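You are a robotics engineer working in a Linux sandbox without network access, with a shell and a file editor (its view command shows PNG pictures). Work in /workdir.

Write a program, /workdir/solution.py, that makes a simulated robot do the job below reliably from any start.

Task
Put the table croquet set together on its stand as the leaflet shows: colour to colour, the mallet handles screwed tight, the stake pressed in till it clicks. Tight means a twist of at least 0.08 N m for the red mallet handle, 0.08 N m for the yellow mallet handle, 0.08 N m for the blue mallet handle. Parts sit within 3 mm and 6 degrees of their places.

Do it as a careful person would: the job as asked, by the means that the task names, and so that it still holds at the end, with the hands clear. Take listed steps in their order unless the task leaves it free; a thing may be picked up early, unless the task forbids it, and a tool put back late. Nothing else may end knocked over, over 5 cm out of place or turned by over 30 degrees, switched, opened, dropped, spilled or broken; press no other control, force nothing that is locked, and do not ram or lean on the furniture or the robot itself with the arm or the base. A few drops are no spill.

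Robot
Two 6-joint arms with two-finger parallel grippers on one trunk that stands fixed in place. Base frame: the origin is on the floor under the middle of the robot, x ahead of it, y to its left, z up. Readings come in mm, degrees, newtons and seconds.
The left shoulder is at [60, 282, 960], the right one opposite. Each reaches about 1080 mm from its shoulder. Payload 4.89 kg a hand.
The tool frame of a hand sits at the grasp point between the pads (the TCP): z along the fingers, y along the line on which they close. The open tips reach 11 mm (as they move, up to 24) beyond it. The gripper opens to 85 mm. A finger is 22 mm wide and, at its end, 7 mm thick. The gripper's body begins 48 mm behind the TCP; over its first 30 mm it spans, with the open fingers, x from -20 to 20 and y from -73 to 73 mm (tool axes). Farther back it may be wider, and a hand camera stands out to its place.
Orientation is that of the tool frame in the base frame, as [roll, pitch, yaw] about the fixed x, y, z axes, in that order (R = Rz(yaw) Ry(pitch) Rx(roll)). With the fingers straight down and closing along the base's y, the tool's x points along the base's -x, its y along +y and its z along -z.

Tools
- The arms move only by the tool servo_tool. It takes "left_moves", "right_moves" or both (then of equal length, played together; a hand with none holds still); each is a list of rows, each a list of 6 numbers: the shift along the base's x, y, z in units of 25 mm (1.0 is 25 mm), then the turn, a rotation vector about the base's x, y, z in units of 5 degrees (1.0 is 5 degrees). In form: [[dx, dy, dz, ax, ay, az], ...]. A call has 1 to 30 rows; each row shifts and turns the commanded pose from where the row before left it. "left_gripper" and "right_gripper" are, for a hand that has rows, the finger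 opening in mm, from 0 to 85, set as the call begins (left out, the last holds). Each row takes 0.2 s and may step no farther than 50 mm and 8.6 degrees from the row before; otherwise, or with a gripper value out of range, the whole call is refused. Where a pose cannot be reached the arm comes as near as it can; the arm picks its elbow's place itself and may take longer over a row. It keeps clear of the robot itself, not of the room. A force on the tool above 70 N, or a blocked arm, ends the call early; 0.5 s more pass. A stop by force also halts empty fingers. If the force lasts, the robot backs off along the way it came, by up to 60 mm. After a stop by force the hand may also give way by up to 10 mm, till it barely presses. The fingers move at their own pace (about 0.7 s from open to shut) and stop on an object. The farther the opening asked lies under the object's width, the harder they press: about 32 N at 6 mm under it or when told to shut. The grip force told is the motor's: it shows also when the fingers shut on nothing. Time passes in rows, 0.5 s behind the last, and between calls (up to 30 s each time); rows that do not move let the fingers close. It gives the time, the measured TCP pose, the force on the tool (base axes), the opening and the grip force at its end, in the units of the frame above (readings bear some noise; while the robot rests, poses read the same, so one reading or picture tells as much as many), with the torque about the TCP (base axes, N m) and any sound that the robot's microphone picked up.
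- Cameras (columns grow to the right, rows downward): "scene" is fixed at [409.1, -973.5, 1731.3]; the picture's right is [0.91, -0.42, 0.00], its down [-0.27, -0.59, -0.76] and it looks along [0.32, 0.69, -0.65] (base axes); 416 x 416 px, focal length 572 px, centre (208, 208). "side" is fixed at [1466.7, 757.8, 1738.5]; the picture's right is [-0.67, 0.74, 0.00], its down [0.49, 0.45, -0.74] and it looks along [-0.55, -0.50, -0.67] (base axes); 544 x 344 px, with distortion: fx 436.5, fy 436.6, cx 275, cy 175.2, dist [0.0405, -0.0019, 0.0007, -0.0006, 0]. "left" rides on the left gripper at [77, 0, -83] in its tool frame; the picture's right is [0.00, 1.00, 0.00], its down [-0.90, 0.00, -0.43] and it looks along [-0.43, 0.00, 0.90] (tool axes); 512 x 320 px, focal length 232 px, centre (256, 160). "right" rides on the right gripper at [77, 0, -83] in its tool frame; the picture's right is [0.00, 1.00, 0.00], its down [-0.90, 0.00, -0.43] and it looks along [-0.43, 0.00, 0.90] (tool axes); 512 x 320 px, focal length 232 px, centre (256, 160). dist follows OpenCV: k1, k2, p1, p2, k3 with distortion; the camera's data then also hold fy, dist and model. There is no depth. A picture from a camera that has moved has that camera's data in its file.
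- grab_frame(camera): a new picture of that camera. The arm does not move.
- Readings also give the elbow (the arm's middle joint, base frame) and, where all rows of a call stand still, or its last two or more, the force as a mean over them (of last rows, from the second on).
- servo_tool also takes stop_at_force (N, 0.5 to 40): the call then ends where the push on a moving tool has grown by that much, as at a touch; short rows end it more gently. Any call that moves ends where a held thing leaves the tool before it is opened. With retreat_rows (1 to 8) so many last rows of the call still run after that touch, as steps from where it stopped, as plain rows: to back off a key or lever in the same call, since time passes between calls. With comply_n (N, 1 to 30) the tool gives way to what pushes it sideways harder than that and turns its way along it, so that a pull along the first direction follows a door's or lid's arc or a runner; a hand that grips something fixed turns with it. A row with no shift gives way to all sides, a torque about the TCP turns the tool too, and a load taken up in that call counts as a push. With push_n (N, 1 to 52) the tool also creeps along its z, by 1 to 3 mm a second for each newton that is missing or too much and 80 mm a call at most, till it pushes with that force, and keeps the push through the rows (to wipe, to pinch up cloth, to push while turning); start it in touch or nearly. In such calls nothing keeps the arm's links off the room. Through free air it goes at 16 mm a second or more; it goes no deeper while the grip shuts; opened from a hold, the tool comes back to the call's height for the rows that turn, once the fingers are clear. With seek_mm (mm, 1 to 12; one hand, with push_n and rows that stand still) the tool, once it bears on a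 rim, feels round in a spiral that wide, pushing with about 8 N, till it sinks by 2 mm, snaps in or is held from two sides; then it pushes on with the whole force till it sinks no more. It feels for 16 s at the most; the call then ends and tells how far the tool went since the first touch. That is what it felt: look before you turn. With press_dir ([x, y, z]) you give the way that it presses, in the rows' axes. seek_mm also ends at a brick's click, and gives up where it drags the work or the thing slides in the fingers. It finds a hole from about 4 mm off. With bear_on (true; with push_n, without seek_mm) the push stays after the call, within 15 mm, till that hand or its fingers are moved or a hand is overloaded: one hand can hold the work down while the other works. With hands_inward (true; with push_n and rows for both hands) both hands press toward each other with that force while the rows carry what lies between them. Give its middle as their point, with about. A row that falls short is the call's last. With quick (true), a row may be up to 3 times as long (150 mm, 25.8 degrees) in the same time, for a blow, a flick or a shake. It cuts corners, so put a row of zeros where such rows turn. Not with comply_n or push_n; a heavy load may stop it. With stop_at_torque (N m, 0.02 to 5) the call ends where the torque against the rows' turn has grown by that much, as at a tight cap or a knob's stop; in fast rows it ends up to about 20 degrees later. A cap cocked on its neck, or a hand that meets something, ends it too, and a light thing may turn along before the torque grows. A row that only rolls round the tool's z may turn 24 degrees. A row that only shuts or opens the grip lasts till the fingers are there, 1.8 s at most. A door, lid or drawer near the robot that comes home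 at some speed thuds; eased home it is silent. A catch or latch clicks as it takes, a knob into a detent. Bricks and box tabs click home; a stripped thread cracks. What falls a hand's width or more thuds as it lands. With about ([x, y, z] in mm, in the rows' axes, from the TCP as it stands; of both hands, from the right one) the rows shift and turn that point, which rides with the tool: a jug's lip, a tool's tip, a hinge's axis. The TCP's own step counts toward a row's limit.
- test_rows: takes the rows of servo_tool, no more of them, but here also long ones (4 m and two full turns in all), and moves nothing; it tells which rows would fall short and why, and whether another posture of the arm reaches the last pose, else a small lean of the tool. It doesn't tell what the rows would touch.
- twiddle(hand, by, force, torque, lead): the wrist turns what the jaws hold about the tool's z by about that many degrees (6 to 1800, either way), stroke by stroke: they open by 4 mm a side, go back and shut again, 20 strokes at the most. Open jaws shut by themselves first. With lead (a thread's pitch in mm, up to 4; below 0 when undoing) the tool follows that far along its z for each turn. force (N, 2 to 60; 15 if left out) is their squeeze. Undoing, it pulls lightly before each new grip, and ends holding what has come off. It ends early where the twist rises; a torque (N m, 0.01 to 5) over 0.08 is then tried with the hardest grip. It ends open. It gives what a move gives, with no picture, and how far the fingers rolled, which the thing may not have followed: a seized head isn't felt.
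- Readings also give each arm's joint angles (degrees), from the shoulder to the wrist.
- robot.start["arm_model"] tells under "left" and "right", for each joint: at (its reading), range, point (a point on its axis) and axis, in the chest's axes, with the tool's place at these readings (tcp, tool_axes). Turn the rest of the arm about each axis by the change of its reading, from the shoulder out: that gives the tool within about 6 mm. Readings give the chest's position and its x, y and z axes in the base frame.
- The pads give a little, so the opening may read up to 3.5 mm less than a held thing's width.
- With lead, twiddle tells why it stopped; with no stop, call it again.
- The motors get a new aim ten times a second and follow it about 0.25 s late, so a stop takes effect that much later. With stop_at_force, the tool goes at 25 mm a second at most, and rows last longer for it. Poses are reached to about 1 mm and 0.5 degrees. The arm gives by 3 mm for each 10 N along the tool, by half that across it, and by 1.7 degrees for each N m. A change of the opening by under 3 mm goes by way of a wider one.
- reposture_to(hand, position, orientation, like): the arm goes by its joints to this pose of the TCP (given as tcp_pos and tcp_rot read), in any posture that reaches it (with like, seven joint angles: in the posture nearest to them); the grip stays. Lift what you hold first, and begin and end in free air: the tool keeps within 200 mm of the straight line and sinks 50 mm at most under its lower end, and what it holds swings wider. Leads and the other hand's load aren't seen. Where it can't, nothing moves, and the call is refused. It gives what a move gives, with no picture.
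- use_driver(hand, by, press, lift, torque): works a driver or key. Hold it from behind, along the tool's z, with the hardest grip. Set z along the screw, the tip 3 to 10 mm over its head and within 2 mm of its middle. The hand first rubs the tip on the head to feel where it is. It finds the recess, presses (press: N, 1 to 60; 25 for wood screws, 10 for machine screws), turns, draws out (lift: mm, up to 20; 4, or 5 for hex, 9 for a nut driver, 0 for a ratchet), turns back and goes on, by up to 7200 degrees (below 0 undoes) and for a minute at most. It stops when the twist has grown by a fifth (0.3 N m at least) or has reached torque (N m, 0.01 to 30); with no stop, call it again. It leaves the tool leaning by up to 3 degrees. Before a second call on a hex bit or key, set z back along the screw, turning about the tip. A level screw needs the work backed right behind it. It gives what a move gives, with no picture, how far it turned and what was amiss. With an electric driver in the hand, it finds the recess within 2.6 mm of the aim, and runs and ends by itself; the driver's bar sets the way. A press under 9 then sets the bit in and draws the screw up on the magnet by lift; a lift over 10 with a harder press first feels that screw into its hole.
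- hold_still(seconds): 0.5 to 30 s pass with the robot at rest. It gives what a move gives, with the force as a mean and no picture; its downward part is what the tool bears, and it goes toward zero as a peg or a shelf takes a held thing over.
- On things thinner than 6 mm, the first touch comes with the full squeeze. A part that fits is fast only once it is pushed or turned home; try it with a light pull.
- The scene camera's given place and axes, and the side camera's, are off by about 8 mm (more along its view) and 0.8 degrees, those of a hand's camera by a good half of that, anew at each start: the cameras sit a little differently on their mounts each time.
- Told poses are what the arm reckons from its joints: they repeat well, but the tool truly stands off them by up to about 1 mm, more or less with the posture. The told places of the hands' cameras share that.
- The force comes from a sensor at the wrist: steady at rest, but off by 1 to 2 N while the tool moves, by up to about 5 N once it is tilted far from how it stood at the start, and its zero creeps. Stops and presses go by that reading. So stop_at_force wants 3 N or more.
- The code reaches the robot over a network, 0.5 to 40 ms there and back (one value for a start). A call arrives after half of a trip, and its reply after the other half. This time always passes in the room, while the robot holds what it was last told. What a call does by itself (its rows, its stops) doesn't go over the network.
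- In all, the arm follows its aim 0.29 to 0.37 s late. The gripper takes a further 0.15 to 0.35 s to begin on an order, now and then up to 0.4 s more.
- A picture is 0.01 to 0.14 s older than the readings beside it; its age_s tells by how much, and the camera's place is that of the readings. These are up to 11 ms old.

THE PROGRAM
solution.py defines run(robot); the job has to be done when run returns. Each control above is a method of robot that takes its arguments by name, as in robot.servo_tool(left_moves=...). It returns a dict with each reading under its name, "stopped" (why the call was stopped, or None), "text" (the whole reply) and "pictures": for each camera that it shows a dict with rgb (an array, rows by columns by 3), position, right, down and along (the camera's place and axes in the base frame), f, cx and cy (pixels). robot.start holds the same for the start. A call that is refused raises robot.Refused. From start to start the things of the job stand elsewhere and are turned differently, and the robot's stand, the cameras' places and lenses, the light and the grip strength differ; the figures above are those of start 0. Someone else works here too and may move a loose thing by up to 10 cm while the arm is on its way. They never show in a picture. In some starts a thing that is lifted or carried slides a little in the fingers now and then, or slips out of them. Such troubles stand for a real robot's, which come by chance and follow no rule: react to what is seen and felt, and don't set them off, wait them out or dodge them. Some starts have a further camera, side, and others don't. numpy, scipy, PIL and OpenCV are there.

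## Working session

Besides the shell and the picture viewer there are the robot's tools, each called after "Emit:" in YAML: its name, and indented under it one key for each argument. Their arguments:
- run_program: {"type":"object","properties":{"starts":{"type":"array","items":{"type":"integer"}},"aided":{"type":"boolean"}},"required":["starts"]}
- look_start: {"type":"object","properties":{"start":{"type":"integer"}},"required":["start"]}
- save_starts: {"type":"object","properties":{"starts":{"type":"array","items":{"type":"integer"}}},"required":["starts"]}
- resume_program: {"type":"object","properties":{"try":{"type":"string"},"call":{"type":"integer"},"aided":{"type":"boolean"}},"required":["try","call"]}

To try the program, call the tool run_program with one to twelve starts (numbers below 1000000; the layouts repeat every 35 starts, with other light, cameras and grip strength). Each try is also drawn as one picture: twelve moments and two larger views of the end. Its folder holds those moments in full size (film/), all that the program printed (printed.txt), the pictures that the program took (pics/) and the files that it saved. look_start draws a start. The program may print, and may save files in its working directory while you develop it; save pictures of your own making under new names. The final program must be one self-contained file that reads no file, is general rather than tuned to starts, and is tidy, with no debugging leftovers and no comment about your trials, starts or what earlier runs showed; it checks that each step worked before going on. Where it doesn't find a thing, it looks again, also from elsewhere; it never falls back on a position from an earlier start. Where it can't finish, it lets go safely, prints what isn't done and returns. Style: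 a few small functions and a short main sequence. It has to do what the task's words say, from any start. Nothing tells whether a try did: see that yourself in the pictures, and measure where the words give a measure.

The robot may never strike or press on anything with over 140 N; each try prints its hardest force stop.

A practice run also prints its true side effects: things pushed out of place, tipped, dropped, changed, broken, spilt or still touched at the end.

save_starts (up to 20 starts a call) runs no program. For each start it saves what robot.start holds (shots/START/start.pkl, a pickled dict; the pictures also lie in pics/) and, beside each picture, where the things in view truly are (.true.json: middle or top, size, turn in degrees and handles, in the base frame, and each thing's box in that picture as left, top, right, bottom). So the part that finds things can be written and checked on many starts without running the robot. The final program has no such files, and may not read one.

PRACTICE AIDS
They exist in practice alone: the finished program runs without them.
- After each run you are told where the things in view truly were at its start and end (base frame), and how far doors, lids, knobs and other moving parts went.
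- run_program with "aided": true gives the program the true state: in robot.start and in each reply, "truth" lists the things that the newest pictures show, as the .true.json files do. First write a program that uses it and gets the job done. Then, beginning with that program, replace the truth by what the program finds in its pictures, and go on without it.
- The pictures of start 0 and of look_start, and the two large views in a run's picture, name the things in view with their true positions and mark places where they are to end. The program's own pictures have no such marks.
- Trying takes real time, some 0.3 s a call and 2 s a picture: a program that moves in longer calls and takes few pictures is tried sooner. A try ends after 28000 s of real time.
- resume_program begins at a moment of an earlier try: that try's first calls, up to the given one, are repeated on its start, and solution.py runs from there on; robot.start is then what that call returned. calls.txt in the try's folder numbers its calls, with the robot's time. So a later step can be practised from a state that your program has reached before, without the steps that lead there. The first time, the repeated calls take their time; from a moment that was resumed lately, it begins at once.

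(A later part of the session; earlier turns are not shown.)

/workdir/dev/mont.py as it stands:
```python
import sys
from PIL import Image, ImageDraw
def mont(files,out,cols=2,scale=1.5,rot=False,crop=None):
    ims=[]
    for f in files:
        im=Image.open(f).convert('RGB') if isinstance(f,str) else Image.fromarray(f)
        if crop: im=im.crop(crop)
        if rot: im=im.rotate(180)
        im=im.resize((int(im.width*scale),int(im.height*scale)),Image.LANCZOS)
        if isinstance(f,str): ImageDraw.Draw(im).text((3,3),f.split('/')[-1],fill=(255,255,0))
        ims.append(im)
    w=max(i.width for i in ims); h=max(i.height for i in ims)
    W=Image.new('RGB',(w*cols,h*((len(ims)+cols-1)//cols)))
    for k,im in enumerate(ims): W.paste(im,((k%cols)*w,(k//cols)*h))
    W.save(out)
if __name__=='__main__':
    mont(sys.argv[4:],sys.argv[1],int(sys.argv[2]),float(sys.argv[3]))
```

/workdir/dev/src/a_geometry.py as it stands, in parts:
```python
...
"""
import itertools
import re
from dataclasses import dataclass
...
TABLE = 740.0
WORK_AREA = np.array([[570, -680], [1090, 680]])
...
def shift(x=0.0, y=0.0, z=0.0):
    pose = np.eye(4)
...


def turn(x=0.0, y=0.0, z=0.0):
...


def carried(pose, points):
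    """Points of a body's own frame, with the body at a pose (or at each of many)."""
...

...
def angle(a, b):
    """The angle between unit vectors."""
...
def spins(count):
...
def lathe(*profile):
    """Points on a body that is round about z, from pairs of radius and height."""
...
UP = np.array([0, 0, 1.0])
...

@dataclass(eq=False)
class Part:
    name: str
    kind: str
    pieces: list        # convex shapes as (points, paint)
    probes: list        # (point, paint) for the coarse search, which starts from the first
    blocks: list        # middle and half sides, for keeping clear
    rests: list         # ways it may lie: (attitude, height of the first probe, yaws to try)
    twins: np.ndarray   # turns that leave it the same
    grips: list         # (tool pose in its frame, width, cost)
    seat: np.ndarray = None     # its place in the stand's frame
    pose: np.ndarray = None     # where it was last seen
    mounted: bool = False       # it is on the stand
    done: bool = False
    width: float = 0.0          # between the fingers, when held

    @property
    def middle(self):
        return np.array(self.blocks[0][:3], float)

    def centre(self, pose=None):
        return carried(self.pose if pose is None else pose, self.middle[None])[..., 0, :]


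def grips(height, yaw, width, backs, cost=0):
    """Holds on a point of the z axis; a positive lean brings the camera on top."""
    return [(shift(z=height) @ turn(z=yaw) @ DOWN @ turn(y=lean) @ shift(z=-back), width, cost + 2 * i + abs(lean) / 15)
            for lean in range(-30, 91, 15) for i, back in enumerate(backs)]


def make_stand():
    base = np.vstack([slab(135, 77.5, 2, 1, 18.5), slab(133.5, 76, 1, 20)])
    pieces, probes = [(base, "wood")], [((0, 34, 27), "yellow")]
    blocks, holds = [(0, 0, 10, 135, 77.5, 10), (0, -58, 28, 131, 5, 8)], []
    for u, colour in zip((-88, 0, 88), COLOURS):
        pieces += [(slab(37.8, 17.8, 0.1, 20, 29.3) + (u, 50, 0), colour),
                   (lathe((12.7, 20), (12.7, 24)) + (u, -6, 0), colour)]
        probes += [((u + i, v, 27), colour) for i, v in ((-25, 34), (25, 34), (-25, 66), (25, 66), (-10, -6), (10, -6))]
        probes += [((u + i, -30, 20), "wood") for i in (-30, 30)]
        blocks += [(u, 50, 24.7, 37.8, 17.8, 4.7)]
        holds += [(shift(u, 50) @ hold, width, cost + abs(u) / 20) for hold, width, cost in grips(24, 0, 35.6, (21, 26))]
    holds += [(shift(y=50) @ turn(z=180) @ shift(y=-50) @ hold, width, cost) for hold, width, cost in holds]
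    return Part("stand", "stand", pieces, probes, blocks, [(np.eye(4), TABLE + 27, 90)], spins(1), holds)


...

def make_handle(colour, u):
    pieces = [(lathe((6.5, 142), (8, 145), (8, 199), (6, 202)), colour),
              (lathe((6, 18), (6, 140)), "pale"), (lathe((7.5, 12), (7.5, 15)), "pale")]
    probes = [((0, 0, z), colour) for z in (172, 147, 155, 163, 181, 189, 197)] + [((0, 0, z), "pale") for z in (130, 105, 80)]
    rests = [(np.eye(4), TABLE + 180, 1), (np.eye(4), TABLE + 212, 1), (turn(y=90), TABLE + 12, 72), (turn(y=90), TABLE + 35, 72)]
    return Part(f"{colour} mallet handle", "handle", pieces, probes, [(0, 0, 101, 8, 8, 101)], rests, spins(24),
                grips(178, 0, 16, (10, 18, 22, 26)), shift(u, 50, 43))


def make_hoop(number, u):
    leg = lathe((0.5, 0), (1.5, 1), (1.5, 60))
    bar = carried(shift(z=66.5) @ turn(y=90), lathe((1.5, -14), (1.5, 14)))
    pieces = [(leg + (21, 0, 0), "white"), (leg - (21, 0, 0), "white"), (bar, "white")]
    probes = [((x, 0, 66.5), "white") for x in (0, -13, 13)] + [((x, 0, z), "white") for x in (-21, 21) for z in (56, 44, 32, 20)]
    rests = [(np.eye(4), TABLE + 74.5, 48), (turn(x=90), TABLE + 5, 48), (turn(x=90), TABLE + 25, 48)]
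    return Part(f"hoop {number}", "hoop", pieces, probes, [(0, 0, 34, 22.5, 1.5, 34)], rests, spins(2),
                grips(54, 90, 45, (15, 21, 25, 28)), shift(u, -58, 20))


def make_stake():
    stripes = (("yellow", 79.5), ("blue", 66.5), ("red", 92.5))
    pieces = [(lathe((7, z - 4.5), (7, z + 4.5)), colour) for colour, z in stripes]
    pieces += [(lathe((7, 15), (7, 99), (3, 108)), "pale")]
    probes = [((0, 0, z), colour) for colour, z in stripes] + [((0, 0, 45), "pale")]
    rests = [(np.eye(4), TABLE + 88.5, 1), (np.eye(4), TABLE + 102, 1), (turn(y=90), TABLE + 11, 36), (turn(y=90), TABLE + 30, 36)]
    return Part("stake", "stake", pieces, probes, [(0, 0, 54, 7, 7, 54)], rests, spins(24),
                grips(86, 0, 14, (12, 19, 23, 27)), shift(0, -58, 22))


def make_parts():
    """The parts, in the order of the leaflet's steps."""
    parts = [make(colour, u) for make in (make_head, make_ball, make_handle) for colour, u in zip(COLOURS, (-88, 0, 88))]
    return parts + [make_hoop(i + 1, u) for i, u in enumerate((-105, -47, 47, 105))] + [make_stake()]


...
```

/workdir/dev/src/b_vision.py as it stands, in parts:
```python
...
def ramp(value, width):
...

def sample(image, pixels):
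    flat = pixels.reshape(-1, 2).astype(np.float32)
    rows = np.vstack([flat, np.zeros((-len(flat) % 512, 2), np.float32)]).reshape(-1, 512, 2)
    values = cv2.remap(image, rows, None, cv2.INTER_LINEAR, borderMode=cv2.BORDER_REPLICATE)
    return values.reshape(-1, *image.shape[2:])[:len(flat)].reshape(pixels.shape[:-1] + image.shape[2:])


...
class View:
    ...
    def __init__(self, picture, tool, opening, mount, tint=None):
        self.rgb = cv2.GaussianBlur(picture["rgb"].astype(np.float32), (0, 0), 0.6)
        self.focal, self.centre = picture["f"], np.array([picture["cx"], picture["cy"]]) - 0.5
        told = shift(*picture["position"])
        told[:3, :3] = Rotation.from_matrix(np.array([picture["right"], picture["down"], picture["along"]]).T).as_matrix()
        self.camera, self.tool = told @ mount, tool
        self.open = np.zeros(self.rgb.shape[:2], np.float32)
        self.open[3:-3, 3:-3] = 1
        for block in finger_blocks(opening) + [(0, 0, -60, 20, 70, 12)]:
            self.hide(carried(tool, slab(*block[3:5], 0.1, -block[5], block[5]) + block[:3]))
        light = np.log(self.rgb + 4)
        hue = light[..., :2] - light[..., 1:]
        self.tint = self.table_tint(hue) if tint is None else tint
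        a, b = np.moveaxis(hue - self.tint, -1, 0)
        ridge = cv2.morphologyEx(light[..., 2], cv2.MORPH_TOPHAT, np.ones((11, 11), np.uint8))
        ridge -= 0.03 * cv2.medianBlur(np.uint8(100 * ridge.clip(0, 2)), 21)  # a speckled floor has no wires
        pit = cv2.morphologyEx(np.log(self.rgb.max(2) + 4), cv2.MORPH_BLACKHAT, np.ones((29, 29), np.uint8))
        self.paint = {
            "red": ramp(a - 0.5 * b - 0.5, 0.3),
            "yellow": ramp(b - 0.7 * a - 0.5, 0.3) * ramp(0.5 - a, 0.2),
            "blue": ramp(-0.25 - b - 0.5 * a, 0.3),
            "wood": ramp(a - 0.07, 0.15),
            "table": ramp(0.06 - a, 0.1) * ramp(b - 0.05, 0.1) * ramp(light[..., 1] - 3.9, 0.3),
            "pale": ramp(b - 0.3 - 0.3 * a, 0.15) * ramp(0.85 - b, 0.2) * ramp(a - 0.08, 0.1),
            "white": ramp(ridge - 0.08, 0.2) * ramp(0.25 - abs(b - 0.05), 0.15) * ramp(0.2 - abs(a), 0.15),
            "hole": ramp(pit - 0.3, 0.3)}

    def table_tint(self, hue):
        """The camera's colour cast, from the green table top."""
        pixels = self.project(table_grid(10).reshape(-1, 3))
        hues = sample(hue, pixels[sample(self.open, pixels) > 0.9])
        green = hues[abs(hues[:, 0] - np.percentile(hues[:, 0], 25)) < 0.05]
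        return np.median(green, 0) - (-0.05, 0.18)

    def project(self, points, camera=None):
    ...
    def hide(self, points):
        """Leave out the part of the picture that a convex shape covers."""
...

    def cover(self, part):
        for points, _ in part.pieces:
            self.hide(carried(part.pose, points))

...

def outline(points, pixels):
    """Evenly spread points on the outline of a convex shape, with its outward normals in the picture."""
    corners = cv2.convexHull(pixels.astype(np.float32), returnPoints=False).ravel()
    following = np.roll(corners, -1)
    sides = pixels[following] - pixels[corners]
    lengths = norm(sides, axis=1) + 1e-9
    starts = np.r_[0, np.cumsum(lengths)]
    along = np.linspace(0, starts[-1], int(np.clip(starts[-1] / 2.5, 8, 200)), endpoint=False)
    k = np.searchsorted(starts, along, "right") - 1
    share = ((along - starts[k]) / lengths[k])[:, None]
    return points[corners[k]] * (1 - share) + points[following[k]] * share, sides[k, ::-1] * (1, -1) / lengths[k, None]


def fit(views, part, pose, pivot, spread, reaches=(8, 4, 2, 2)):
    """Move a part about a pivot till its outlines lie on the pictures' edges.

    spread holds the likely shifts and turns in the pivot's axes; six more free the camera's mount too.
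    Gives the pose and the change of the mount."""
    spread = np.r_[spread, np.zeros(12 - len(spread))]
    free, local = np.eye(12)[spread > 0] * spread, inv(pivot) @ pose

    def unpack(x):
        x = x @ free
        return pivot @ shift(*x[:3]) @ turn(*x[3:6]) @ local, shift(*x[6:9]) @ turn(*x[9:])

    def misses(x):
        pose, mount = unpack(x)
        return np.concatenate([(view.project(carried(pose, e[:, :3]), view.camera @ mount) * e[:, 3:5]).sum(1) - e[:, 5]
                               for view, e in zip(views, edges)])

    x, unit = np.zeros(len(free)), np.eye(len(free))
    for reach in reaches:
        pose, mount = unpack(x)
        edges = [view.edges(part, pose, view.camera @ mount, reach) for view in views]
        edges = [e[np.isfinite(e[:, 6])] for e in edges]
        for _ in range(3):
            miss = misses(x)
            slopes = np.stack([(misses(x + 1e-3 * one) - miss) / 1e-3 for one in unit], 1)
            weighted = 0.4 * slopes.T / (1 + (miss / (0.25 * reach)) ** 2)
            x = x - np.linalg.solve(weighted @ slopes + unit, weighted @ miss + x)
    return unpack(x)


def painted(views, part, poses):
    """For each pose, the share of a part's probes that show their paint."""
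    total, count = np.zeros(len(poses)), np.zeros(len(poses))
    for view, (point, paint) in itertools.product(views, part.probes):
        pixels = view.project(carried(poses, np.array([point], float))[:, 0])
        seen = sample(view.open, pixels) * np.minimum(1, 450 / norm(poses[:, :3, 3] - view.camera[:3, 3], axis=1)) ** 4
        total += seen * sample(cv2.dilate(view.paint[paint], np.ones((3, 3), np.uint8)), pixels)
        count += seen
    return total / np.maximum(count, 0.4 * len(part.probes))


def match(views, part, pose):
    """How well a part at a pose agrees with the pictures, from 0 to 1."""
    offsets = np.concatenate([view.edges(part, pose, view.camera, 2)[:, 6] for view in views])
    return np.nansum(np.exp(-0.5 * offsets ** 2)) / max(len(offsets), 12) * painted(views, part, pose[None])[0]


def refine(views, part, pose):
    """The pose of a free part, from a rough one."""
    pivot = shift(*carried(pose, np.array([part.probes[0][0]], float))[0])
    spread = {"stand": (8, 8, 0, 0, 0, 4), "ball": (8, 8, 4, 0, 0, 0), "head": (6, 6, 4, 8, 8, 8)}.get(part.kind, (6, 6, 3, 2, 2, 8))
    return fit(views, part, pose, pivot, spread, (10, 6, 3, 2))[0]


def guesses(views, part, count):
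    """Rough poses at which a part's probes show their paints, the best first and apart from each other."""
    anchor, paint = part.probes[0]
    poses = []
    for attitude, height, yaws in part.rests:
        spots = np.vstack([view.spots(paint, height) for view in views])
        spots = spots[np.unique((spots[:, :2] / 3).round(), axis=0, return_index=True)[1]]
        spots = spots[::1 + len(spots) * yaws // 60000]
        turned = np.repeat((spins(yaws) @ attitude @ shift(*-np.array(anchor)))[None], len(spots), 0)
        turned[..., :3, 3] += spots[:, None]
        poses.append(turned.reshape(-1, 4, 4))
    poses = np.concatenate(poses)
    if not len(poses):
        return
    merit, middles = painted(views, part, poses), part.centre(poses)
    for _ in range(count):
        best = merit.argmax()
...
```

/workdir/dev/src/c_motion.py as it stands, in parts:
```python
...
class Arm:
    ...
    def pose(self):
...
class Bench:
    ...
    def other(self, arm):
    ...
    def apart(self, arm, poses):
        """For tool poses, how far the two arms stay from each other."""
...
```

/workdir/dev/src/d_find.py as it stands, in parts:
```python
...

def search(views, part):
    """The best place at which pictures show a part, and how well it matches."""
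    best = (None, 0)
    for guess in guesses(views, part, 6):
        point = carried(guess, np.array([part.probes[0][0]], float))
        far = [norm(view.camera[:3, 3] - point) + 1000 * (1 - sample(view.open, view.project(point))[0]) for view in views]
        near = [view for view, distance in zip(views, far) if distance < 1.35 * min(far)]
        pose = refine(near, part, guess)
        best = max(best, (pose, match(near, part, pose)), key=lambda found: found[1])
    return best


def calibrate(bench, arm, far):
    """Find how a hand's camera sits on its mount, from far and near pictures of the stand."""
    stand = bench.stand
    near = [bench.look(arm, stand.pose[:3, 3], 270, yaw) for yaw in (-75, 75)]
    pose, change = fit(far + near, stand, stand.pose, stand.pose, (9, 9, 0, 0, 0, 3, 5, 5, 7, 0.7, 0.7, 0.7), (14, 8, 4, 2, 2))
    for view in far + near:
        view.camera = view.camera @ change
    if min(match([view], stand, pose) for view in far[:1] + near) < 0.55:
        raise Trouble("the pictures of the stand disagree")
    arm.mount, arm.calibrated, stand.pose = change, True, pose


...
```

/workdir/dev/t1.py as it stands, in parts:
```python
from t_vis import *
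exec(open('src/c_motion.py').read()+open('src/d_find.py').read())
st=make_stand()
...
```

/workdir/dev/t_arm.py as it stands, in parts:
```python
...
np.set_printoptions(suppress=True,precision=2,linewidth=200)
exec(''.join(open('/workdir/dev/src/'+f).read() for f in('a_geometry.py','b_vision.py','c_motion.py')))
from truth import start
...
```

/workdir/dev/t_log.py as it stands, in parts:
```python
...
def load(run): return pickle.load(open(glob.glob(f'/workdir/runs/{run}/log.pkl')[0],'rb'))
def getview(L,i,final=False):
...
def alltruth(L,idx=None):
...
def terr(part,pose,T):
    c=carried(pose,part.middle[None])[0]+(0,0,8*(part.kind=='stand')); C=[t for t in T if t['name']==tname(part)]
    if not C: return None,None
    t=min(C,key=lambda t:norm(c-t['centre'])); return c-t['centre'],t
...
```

View /workdir/v/a.png

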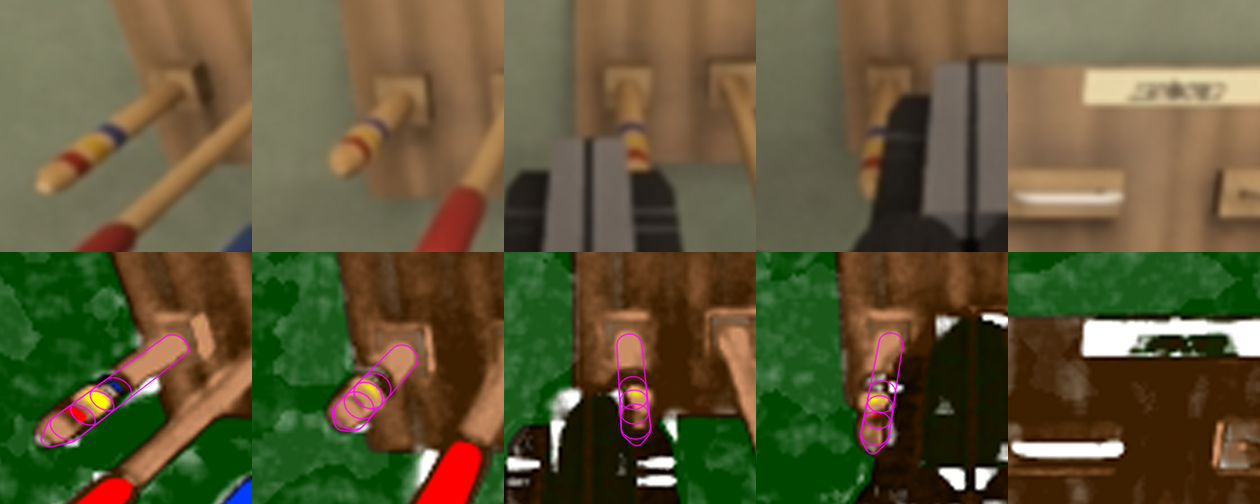

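```bash
cd /workdir/dev; cat > sub.py <<'EOF'
def sub(f,a,b):
    p='/workdir/dev/src/'+f; s=open(p).read(); assert s.count(a)==1,(f,a,s.count(a)); open(p,'w').write(s.replace(a,b))
def block(f,start,end,new):
    p='/workdir/dev/src/'+f; s=open(p).read(); i=s.index(start); j=s.index(end,i+1) if end else len(s); open(p,'w').write(s[:i]+new+s[j:])
EOF
python3 - <<'EOF'
from sub import *
block('a_geometry.py','@dataclass(eq=False)','def grips(','''@dataclass(eq=False)
class Part:
    name: str
    kind: str
    pieces: list        # convex shapes as (points, paint); a later one covers an earlier one
    probes: list        # (point, paint) for the coarse search, which starts from the first
    blocks: list        # middle and half sides, for keeping clear
    rests: list         # ways it may lie: (attitude, height of the first probe, yaws to try)
    twins: np.ndarray   # turns that leave it the same
    grips: list         # (tool pose in its frame, width, cost)
    seat: np.ndarray = None     # its place in the stand's frame
    girth: float = 0.0          # how far from the z axis its probes show
    pose: np.ndarray = None     # where it was last seen
    mounted: bool = False       # it is on the stand
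    done: bool = False
    width: float = 0.0          # between the fingers, when held

    def centre(self, pose=None):
        return carried(self.pose if pose is None else pose, np.array([self.blocks[0][:3]], float))[..., 0, :]

    def anchor(self, pose):
        return carried(pose, np.array([self.probes[0][0]], float))[..., 0, :]


''')
sub('a_geometry.py','''    holds += [(shift(y=50) @ turn''','''    pieces += [(lathe((2.4, 36)) + (i * u, -58, 0), "hole") for u in (26, 68, 84, 126) for i in (-1, 1)]
    probes += [((u, v, 20), "wood") for u in (-105, -47, 47, 105) for v in (-70, -45)]
    holds += [(shift(y=50) @ turn''')
block('a_geometry.py','def make_handle(','def make_parts','''def make_handle(colour, u):
    pieces = [(lathe((7.5, 12), (7.5, 15)), "pale"), (lathe((6, 15), (6, 142)), "pale"),
              (lathe((6.5, 142), (8, 145), (8, 199), (6, 202)), colour)]
    probes = [((0, 0, z), colour) for z in (172, 147, 155, 163, 181, 189, 197)] + [((0, 0, z), "pale") for z in (130, 105, 80)]
    rests = [(np.eye(4), TABLE + 180, 1), (np.eye(4), TABLE + 212, 1), (turn(y=90), TABLE + 16, 72), (turn(y=90), TABLE + 45, 72)]
    return Part(f"{colour} mallet handle", "handle", pieces, probes, [(0, 0, 101, 8, 8, 101)], rests, spins(24),
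                grips(178, 0, 16, (10, 18, 22, 26)), shift(u, 50, 43), 7)


def make_hoop(number, u):
    leg = lathe((0.5, 0), (1.5, 1), (1.5, 60))
    bar = carried(shift(z=66.5) @ turn(y=90), lathe((1.5, -14), (1.5, 14)))
    pieces = [(leg + (21, 0, 0), "white"), (leg - (21, 0, 0), "white"), (bar, "white")]
    probes = [((x, 0, 66.5), "white") for x in (0, -15, -8, 8, 15)] + [((x, 0, z), "white") for x in (-21, 21) for z in (56, 42, 28)]
    rests = [(np.eye(4), TABLE + 74.5, 48), (turn(x=90), TABLE + 5, 48), (turn(x=90), TABLE + 25, 48)]
    return Part(f"hoop {number}", "hoop", pieces, probes, [(0, 0, 34, 22.5, 1.5, 34)], rests, spins(2),
                grips(54, 90, 45, (15, 21, 25, 28)), shift(u, -58, 20))


def make_stake():
    bands = ((15, 62, "pale"), (62, 71, "blue band"), (75, 84, "yellow"), (88, 97, "red band"))
    pieces = [(lathe((7, low), (7, high)), paint) for low, high, paint in bands] + [(lathe((7, 97), (7, 99), (3, 108)), "pale")]
    probes = [((0, 0, z), paint) for z, paint in ((92.5, "red band"), (79.5, "yellow"), (66.5, "blue band"), (45, "pale"), (102, "pale"))]
    rests = [(np.eye(4), TABLE + 101.5, 1), (np.eye(4), TABLE + 115, 1), (turn(y=90), TABLE + 16, 36), (turn(y=90), TABLE + 35, 36)]
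    return Part("stake", "stake", pieces, probes, [(0, 0, 54, 7, 7, 54)], rests, spins(24),
                grips(86, 0, 14, (12, 19, 23, 27)), shift(0, -58, 22), 7)


''')
sub('a_geometry.py','import itertools\n','import copy\nimport itertools\n')
block('b_vision.py','        light = np.log(self.rgb + 4)','    def table_tint','''        light = np.log(self.rgb + 4)
        hue = light[..., :2] - light[..., 1:]
        self.tint = self.table_tint(hue) if tint is None else tint
        a, b = np.moveaxis(np.float32(hue - self.tint), -1, 0)
        wire = int(np.clip(700 / max(self.camera[2, 3] - 830, 1), 2, 6))
        ridge = peaks(light[..., 2], 11)
        ridge -= 0.03 * cv2.medianBlur(np.uint8(100 * ridge.clip(0, 2)), 21)  # a speckled floor has no wires
        white = ramp(ridge - 0.08, 0.2) * ramp(0.25 - abs(b - 0.05), 0.15) * ramp(0.2 - abs(a), 0.15)
        patches = cv2.dilate(cv2.blur(white, (4 * wire + 3,) * 2), np.ones((4 * wire + 3,) * 2, np.uint8))
        red, blue = a - 0.5 * b, -b - 0.5 * a
        self.paint = {
            "red": ramp(red - 0.5, 0.3),
            "yellow": ramp(b - 0.7 * a - 0.5, 0.3) * ramp(0.5 - a, 0.2),
            "blue": ramp(blue - 0.25, 0.3),
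            "red band": np.maximum(ramp(red - 0.5, 0.3), ramp(peaks(red, 7) - 0.17, 0.15)),
            "blue band": np.maximum(ramp(blue - 0.25, 0.3), ramp(peaks(blue, 7) - 0.25, 0.2)),
            "wood": ramp(a - 0.07, 0.15),
            "table": ramp(0.06 - a, 0.1) * ramp(b - 0.05, 0.1) * ramp(light[..., 1] - 3.9, 0.3),
            "pale": ramp(b - 0.3 - 0.3 * a, 0.15) * ramp(0.85 - b, 0.2) * ramp(a - 0.08, 0.1),
            "white": white * ramp(0.55 - patches, 0.1),
            "hole": ramp(peaks(-np.log(self.rgb.max(2) + 4), 29) - 0.3, 0.3)}
        self.blot = {name: cv2.dilate(paint, np.ones((3, 3), np.uint8)) for name, paint in self.paint.items()}

''')
sub('b_vision.py','def sample(image','''def peaks(image, width):
    """How far an image rises in spots and lines that are narrower than a width."""
    return cv2.morphologyEx(image, cv2.MORPH_TOPHAT, np.ones((width, width), np.uint8))


def sample(image''')
block('b_vision.py','    def cover(self','def outline(','''    def without(self, parts):
        """This picture with some parts left out."""
        view = copy.copy(self)
        view.open = self.open.copy()
        for part in parts:
            for points, _ in part.pieces:
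                view.hide(carried(part.pose, points))
        return view

    def spots(self, paint, height):
        """Points at a height over the work area that show a paint, about 3 mm apart."""
        rows, columns = np.nonzero(self.paint[paint] * self.open > 0.55)
        rays = np.c_[(np.c_[columns, rows] - self.centre) / self.focal, np.ones(len(rows))] @ self.camera[:3, :3].T
        rays = rays[rays[:, 2] < -0.4]
        points = self.camera[:3, 3] + rays * (height - self.camera[2, 3]) / rays[:, 2:]
        points = points[((points[:, :2] > WORK_AREA[0]) & (points[:, :2] < WORK_AREA[1])).all(1)]
        return points[np.unique((points[:, :2] / 3).round() @ (1000, 1), return_index=True)[1]]

    def outward(self, part, poses):
        """For poses of a round part, the way from its axis to the side that the camera sees."""
        way, axis = self.camera[:3, 3] - part.anchor(poses), poses[:, :3, 2]
        way -= axis * (way * axis).sum(1, keepdims=True)
        return part.girth * way / (norm(way, axis=1, keepdims=True) + 1e-6)

    def edges(self, part, pose, camera, reach):
        """Points of a part's visible outlines with their normals, and how far out the picture has an edge (or nan)."""
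        found, above = [np.zeros((0, 7))], np.zeros((0, 1, 3))
        covered = np.zeros(self.open.shape, np.float32)
        for points, paint in part.pieces[::-1]:
            if paint == "hole" and pose[:3, 2] @ (camera[:3, 3] - pose[:3, 3]) < 40:
                continue
            points, normals = outline(points, self.project(carried(pose, points), camera))
            pixels = self.project(carried(pose, points), camera)
            seen = sample(self.open, pixels + 2 * normals) * sample(self.open, pixels) - sample(covered, pixels + normals) > 0.9
            cv2.fillConvexPoly(covered, np.int32(16 * pixels), 1, shift=4)
            if seen.any():
                offset = self.nearest_edge(pixels[seen], normals[seen], paint, reach)
                found.append(np.c_[points[seen], normals[seen], (pixels * normals).sum(1)[seen] + offset, offset])
        return np.vstack(found)

    def nearest_edge(self, pixels, normals, paint, reach):
        """How far along each normal a paint ends in an edge of the picture (or nan)."""
        offsets = np.arange(-reach - 2, reach + 2.1, 0.5)
        across = pixels[:, None] + offsets[:, None] * normals[:, None]
        inside, colour = sample(self.paint[paint], across), sample(self.rgb, across)
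        slope = norm(colour[:, 5:-3] - colour[:, 3:-5], axis=2)
        gate = np.maximum(inside[:, :-8], inside[:, 2:-6]) * (1 - 0.7 * inside[:, 8:])
        peak = (slope >= np.roll(slope, 1, 1)) & (slope > np.roll(slope, -1, 1)) & (slope > 5) & (gate > 0.25)
        peak[:, [0, -1]] = False
        merit = peak * gate * np.sqrt(slope) * np.exp(-0.5 * (offsets[4:-4] / reach) ** 2)
        best, each = merit.argmax(1).clip(1, slope.shape[1] - 2), np.arange(len(pixels))
        before, at, after = (slope[each, best + i] for i in (-1, 0, 1))
        offset = offsets[4:-4][best] + 0.25 * (after - before) / np.maximum(2 * at - before - after, 1e-3)
        return np.where(merit.max(1) > 0, offset, np.nan)


''')
sub('b_vision.py','found, above = [np.zeros((0, 7))], np.zeros((0, 1, 3))','found = [np.zeros((0, 7))]')
block('b_vision.py','def painted(',None,'''def painted(views, part, poses):
    """For each pose, the share of a part's probes that show their paint; near pictures count more."""
    total, count = np.zeros(len(poses)), np.zeros(len(poses))
    for view in views:
        points = carried(poses, np.array([point for point, _ in part.probes], float)) + view.outward(part, poses)[:, None]
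        weight = np.minimum(1, 480 / norm(points[:, 0] - view.camera[:3, 3], axis=1)) ** 4
        for pixels, (_, paint) in zip(view.project(points).swapaxes(0, 1), part.probes):
            seen = weight * sample(view.open, pixels)
            total += seen * sample(view.blot[paint], pixels)
            count += seen
    return total / np.maximum(count, min(0.4 * len(part.probes), 5))


def match(views, part, pose):
    """How well a part at a pose agrees with the pictures, from 0 to 1."""
    offsets = np.concatenate([view.edges(part, pose, view.camera, 2)[:, 6] for view in views])
    return np.nansum(np.exp(-0.5 * offsets ** 2)) / max(len(offsets), 12) * painted(views, part, pose[None])[0]


def likeliest(views, part, poses):
    """The pose that matches best and its score. The first stands unless another is clearly better."""
    scores = np.array([match(views, part, pose) for pose in poses])
    best = scores.argmax() if scores.max() > scores[0] + 0.07 else 0
    return poses[best], scores[best]


def refine(views, part, pose):
    """The pose of a free part and its score, from a rough pose. It most likely lies or stands level."""
    pivot = shift(*part.anchor(pose))
    if part.kind in ("stand", "ball"):
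        return likeliest(views, part, [fit(views, part, pose, pivot, (8, 8, 0, 0, 0, 4) if part.kind == "stand" else (8, 8, 3, 0, 0, 0))[0]])
    axis = pose[:3, abs(pose[2, :3]).argmax()]
    tilt = np.cross(axis * np.sign(axis[2]), UP)
    level = pivot @ turn(*tilt / (norm(tilt) + 1e-9) * np.degrees(np.arcsin(norm(tilt)))) @ inv(pivot) @ pose
    poses = [fit(views, part, level, pivot, (6, 6, 2, 0.3, 0.3, 8))[0], fit(views, part, pose, pivot, (6, 6, 4, 8, 8, 8))[0]]
    return likeliest(views, part, poses)


def guesses(views, part, count):
    """Rough poses at which a part's probes show their paints, the best first and apart from each other."""
    anchor, paint = part.probes[0]
    poses = [np.zeros((0, 4, 4))]
    for view, (attitude, height, yaws) in itertools.product(views, part.rests):
        spots = view.spots(paint, height)
        if len(spots):
            spots = spots[::1 + len(spots) * yaws // 25000]
            turned = np.tile(spins(yaws) @ attitude @ shift(*-np.array(anchor)), (len(spots), 1, 1))
            turned[:, :3, 3] += np.repeat(spots, yaws, 0)
            turned[:, :3, 3] -= view.outward(part, turned)
            poses.append(turned[np.argsort(-painted([view], part, turned))[:600]])
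    poses = np.concatenate(poses)
    if not len(poses):
        return
    merit, middles = painted(views, part, poses), part.centre(poses)
    for _ in range(count):
        best = merit.argmax()
        if merit[best] < 0.45:
            return
        yield poses[best]
        merit[norm(middles - middles[best], axis=1) < 14] = 0
''')
sub('b_vision.py','reaches=(8, 4, 2, 2)','reaches=(9, 5, 2, 2)')
block('d_find.py','def search(','def calibrate','''def search(views, part):
    """The best pose at which pictures show a part, and its score."""
    found = [(None, 0)]
    for guess in guesses(views, part, 6):
        point = part.anchor(guess)[None]
        far = [norm(view.camera[:3, 3] - point) + 1000 * (1 - sample(view.open, view.project(point))[0]) for view in views]
        found.append(refine([view for view, distance in zip(views, far) if distance < 1.4 * min(far)], part, guess))
    return max(found, key=lambda option: option[1])


''')
EOF
sed -i 's/carried(pose,part.middle\[None\])\[0\]/part.centre(pose)/' t_log.py
cat > t2.py <<'EOF'
from t_log import *
def survey_test(L,idx,kinds,verbose=True):
    V=[getview(L,i,True) for i in idx]; T=alltruth(L,idx); t0=time.time(); res=[]
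    for part in sorted(make_parts(),key=lambda p:p.kind in('ball','stake','hoop')):
        if part.kind not in kinds: continue
        F=[]
        for guess in guesses(V, part, 6):
            point = part.anchor(guess)[None]
            far = [norm(view.camera[:3, 3] - point) + 1000 * (1 - sample(view.open, view.project(point))[0]) for view in V]
            F.append(refine([view for view, distance in zip(V, far) if distance < 1.4 * min(far)], part, guess))
        F.sort(key=lambda f:-f[1]); good=[f for f in F if (lambda e:e[0] is not None and norm(e[0])<10)(terr(part,f[0],T))]; bad=[f for f in F if not any(f is g for g in good)]
        s='%s%s '%(part.name[0],part.kind[:2])
        if good: e,t=terr(part,good[0][0],T); s+='%.2f e%.0f t%.0f/%d'%(good[0][1],norm(e),angle(good[0][0][:3,2],UP),t['tilt']*(part.kind!='ball'))
        else: s+='MISS'
        if bad and bad[0][1]>0.3: s+=' X%.2f'%bad[0][1]+('[%d,%d,%d]'%tuple(part.centre(bad[0][0])) if not good or bad[0][1]>good[0][1] else '')
        res.append(s)
        if F and F[0][1]>0.4: part.pose=F[0][0]; V=[v.without([part]) for v in V]
    print(' | '.join(res),'T%.0f'%(time.time()-t0))
if __name__=='__main__':
    K=sys.argv[1].split(',')
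    L=load('021_start41')
    for idx in (range(6),range(10,16),range(16,22)): survey_test(L,idx,K)
    for s in (3,8,14,17,23,33): survey_test(load(f'020_start{s}'),range(4),K)
EOF
python3 t2.py handle,hoop,stake
```

```text
rha 0.78 e1 t0/0 X0.34 | yha 0.82 e2 t0/0 X0.40 | bha 0.79 e2 t0/0 | hho 0.69 e4 t0/2 X0.33 | hho 0.64 e3 t0/2 X0.33 | hho 0.65 e4 t0/2 X0.33 | hho 0.64 e5 t0/2 X0.33 | sst 0.65 e2 t0/0 X0.32 T7
rha 0.78 e10 t3/0 X0.53 | yha 0.62 e2 t0/0 X0.84[879,-263,845] | bha 0.74 e2 t0/0 X0.34 | hho 0.62 e4 t0/2 | hho 0.59 e3 t0/2 X0.44 | hho 0.51 e4 t0/2 X0.44 | hho 0.47 e3 t0/2 X0.44 | sst 0.67 e2 t0/0 X0.55 T6
rha 0.78 e2 t0/0 | yha 0.84 e2 t0/0 | bha 0.77 e2 t0/0 | hho 0.68 e4 t0/2 X0.59 | hho 0.59 e4 t0/2 X0.40 | hho 0.49 e3 t0/2 X0.40 | hho 0.41 e3 t0/2 X0.32 | sst MISS X0.40[597,71,748] T6
rha 0.82 e4 t0/0 X0.66 | yha 0.89 e5 t0/0 X0.72 | bha 0.89 e6 t0/0 X0.64 | hho 0.76 e1 t0/2 X0.39 | hho 0.65 e1 t0/2 X0.39 | hho 0.55 e2 t0/2 X0.41 | hho 0.50 e1 t0/2 X0.39 | sst 0.70 e3 t0/0 X0.65 T5
rha 0.87 e2 t0/0 X0.88[872,-330,843] | yha 0.87 e1 t0/0 | bha 0.83 e1 t0/0 X0.64 | hho 0.66 e2 t0/2 X0.40 | hho 0.66 e3 t0/2 X0.40 | hho 0.61 e2 t0/2 X0.40 | hho 0.52 e2 t0/2 X0.40 | sst 0.71 e1 t0/0 X0.43 T4
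rha 0.74 e1 t0/0 X0.37 | yha 0.89 e2 t0/0 | bha 0.87 e3 t0/0 X0.34 | hho 0.57 e5 t13/2 X0.42 | hho 0.56 e2 t0/2 X0.42 | hho 0.50 e2 t0/2 X0.31 | hho 0.44 e2 t0/2 X0.32 | sst MISS X0.34[559,577,749] T3
rha 0.90 e4 t0/0 X0.42 | yha 0.90 e3 t0/0 X0.31 | bha 0.87 e2 t0/0 X0.68 | hho 0.70 e2 t0/2 | hho 0.70 e3 t4/2 X0.34 | hho 0.61 e6 t5/2 X0.34 | hho 0.53 e3 t0/2 X0.34 | sst 0.74 e3 t0/0 X0.73 T4
rha 0.90 e1 t0/0 X0.71 | yha 0.88 e2 t0/0 X0.33 | bha 0.85 e1 t0/0 X0.71 | hho 0.65 e2 t0/2 X0.35 | hho 0.60 e2 t0/2 X0.47 | hho 0.51 e2 t0/2 X0.42 | hho 0.47 e5 t0/2 X0.42 | sst 0.72 e1 t0/0 X0.48 T3
rha 0.79 e7 t0/0 X0.40 | yha 0.86 e5 t0/0 X0.84 | bha 0.78 e9 t0/0 X0.56 | hho 0.72 e6 t4/2 | hho 0.34 e6 t0/2 | hho 0.34 e6 t0/2 | hho 0.34 e6 t0/2 | sst 0.50 e10 t0/0 X0.48 T4
```

```bash
cd /workdir/dev; python3 - <<'EOF'
from sub import *
sub('a_geometry.py','(np.eye(4), TABLE + 180, 1), (np.eye(4), TABLE + 212, 1), ','(np.eye(4), TABLE + 180, 1), ')
sub('a_geometry.py','(np.eye(4), TABLE + 101.5, 1), (np.eye(4), TABLE + 115, 1), ','(np.eye(4), TABLE + 101.5, 1), ')
sub('b_vision.py','''    poses = [fit(views, part, level, pivot, (6, 6, 2, 0.3, 0.3, 8))[0], fit(views, part, pose, pivot, (6, 6, 4, 8, 8, 8))[0]]
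    return likeliest(views, part, poses)
''','''    if part.kind != "head" and pose[2, 2] > 0.9:
        return likeliest(views, part, [fit(views, part, level, pivot, (6, 6, 0, 0.4, 0.4, 8))[0]])
    poses = [fit(views, part, level, pivot, (6, 6, 3, 0.3, 0.3, 8))[0], fit(views, part, pose, pivot, (6, 6, 4, 8, 8, 8))[0]]
    return likeliest(views, part, poses)
''')
sub('d_find.py','distance < 1.4 * min(far)','distance < 1.75 * min(far)')
EOF
sed -i 's/1\.4 \* min/1.75 * min/; s/ if not good or bad\[0\]\[1\]>good\[0\]\[1\] else/ if not good or bad[0][1]>good[0][1]-.12 else/' t2.py; python3 t2.py handle,hoop,stake,head,ball | sed 's/ t0\/[02]//g'
```

```text
rhe 0.65 e2 X0.41 | yhe 0.73 e2 X0.43 | bhe 0.65 e1 t0/8 X0.38 | rha 0.80 e2 X0.34 | yha 0.73 e0 | bha 0.79 e2 | rba 0.90 e1 | yba 0.70 e2 X0.47 | bba 0.91 e3 X0.56 | hho 0.69 e4 | hho 0.64 e5 | hho 0.64 e4 | hho 0.48 e3 | sst 0.67 e2 T11
rhe 0.63 e2 X0.38 | yhe 0.78 e3 X0.40 | bhe 0.65 e1 t0/8 X0.46 | rha 0.82 e2 X0.36 | yha 0.64 e2 X0.71[874,-259,849] | bha 0.81 e2 X0.33 | rba 0.85 e1 | yba 0.77 e2 X0.32 | bba 0.91 e3 X0.54 | hho 0.62 e4 X0.46 | hho 0.58 e3 X0.46 | hho 0.50 e4 X0.46[596,584,782] | hho 0.47 e3 X0.46[596,584,782] | sst 0.67 e2 T9
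rhe 0.70 e1 X0.32 | yhe 0.75 e3 X0.64[856,294,774] | bhe MISS X0.59[682,462,776] | rha 0.79 e2 X0.30 | yha 0.78 e0 | bha 0.74 e0 | rba 0.86 e1 | yba 0.78 e2 X0.50 | bba 0.91 e2 X0.61 | hho 0.66 e4 X0.59[675,-404,782] | hho 0.58 e4 X0.35 | hho 0.48 e3 X0.39[675,-274,782] | hho 0.41 e3 | sst MISS X0.42[600,62,767] T6
rhe 0.58 e3 | yhe 0.66 e2 t14/21 | bhe 0.59 e2 | rha 0.82 e4 X0.51 | yha 0.90 e4 X0.74 | bha 0.89 e5 X0.69 | rba 0.90 e1 | yba 0.79 e3 X0.35 | bba 0.90 e3 X0.44 | hho 0.73 e1 | hho 0.65 e1 | hho 0.55 e2 | hho 0.51 e1 | sst 0.69 e3 X0.56 T4
rhe 0.78 e2 X0.42 | yhe 0.75 e2 t9/15 X0.41 | bhe 0.71 e2 X0.42 | rha 0.87 e2 X0.40 | yha 0.86 e0 X0.31 | bha 0.80 e0 X0.64 | rba 0.91 e2 | yba 0.78 e2 X0.36 | bba 0.97 e1 X0.39 | hho 0.66 e3 X0.40 | hho 0.66 e2 X0.41 | hho 0.60 e2 | hho 0.50 e2 | sst 0.69 e1 X0.43 T8
rhe 0.77 e3 X0.35 | yhe 0.86 e3 X0.50 | bhe 0.62 e5 t9/13 X0.34 | rha 0.74 e1 X0.37 | yha 0.85 e1 | bha 0.82 e2 X0.31 | rba 0.78 e2 X0.58 | yba 0.83 e2 | bba 0.66 e5 X0.77[951,477,775] | hho 0.55 e2 | hho 0.48 e2 | hho 0.47 e2 | hho 0.42 e2 | sst MISS X0.36[567,560,768] T7
rhe 0.60 e2 X0.35 | yhe 0.72 e2 | bhe 0.59 e2 X0.59[992,-368,774] | rha 0.92 e4 X0.43 | yha 0.87 e2 | bha 0.88 e2 X0.38 | rba 0.96 e2 X0.36 | yba 0.67 e3 X0.42 | bba 0.87 e8 X0.91[922,416,757] | hho 0.69 e2 | hho 0.60 e2 | hho 0.52 e3 | hho 0.52 e3 | sst 0.74 e3 X0.30 T6
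rhe 0.57 e0 | yhe 0.75 e0 t14/21 X0.42 | bhe 0.79 e1 X0.53 | rha 0.91 e2 X0.73 | yha 0.85 e1 | bha 0.83 e1 X0.73[910,-322,777] | rba 0.88 e2 X0.41 | yba 0.72 e2 X0.45 | bba 0.93 e0 X0.50 | hho 0.66 e2 X0.35 | hho 0.60 e2 X0.47 | hho 0.53 e4 X0.46[673,-214,782] | hho 0.52 e2 X0.35 | sst 0.72 e1 X0.45 T5
rhe 0.47 e3 t0/13 | yhe 0.76 e1 t7/8 X0.51 | bhe 0.45 e5 t0/12 | rha 0.79 e7 X0.31 | yha 0.86 e8 X0.52 | bha 0.80 e9 X0.74[874,-365,849] | rba 0.83 e2 X0.40 | yba 0.62 e3 X0.49 | bba 0.74 e5 | hho 0.63 e4 X0.35 | hho 0.35 e6 X0.35[767,672,782] | hho 0.35 e6 X0.35[767,672,782] | hho 0.35 e6 X0.35[767,672,782] | sst 0.48 e10 X0.48[884,-489,768] T5
```

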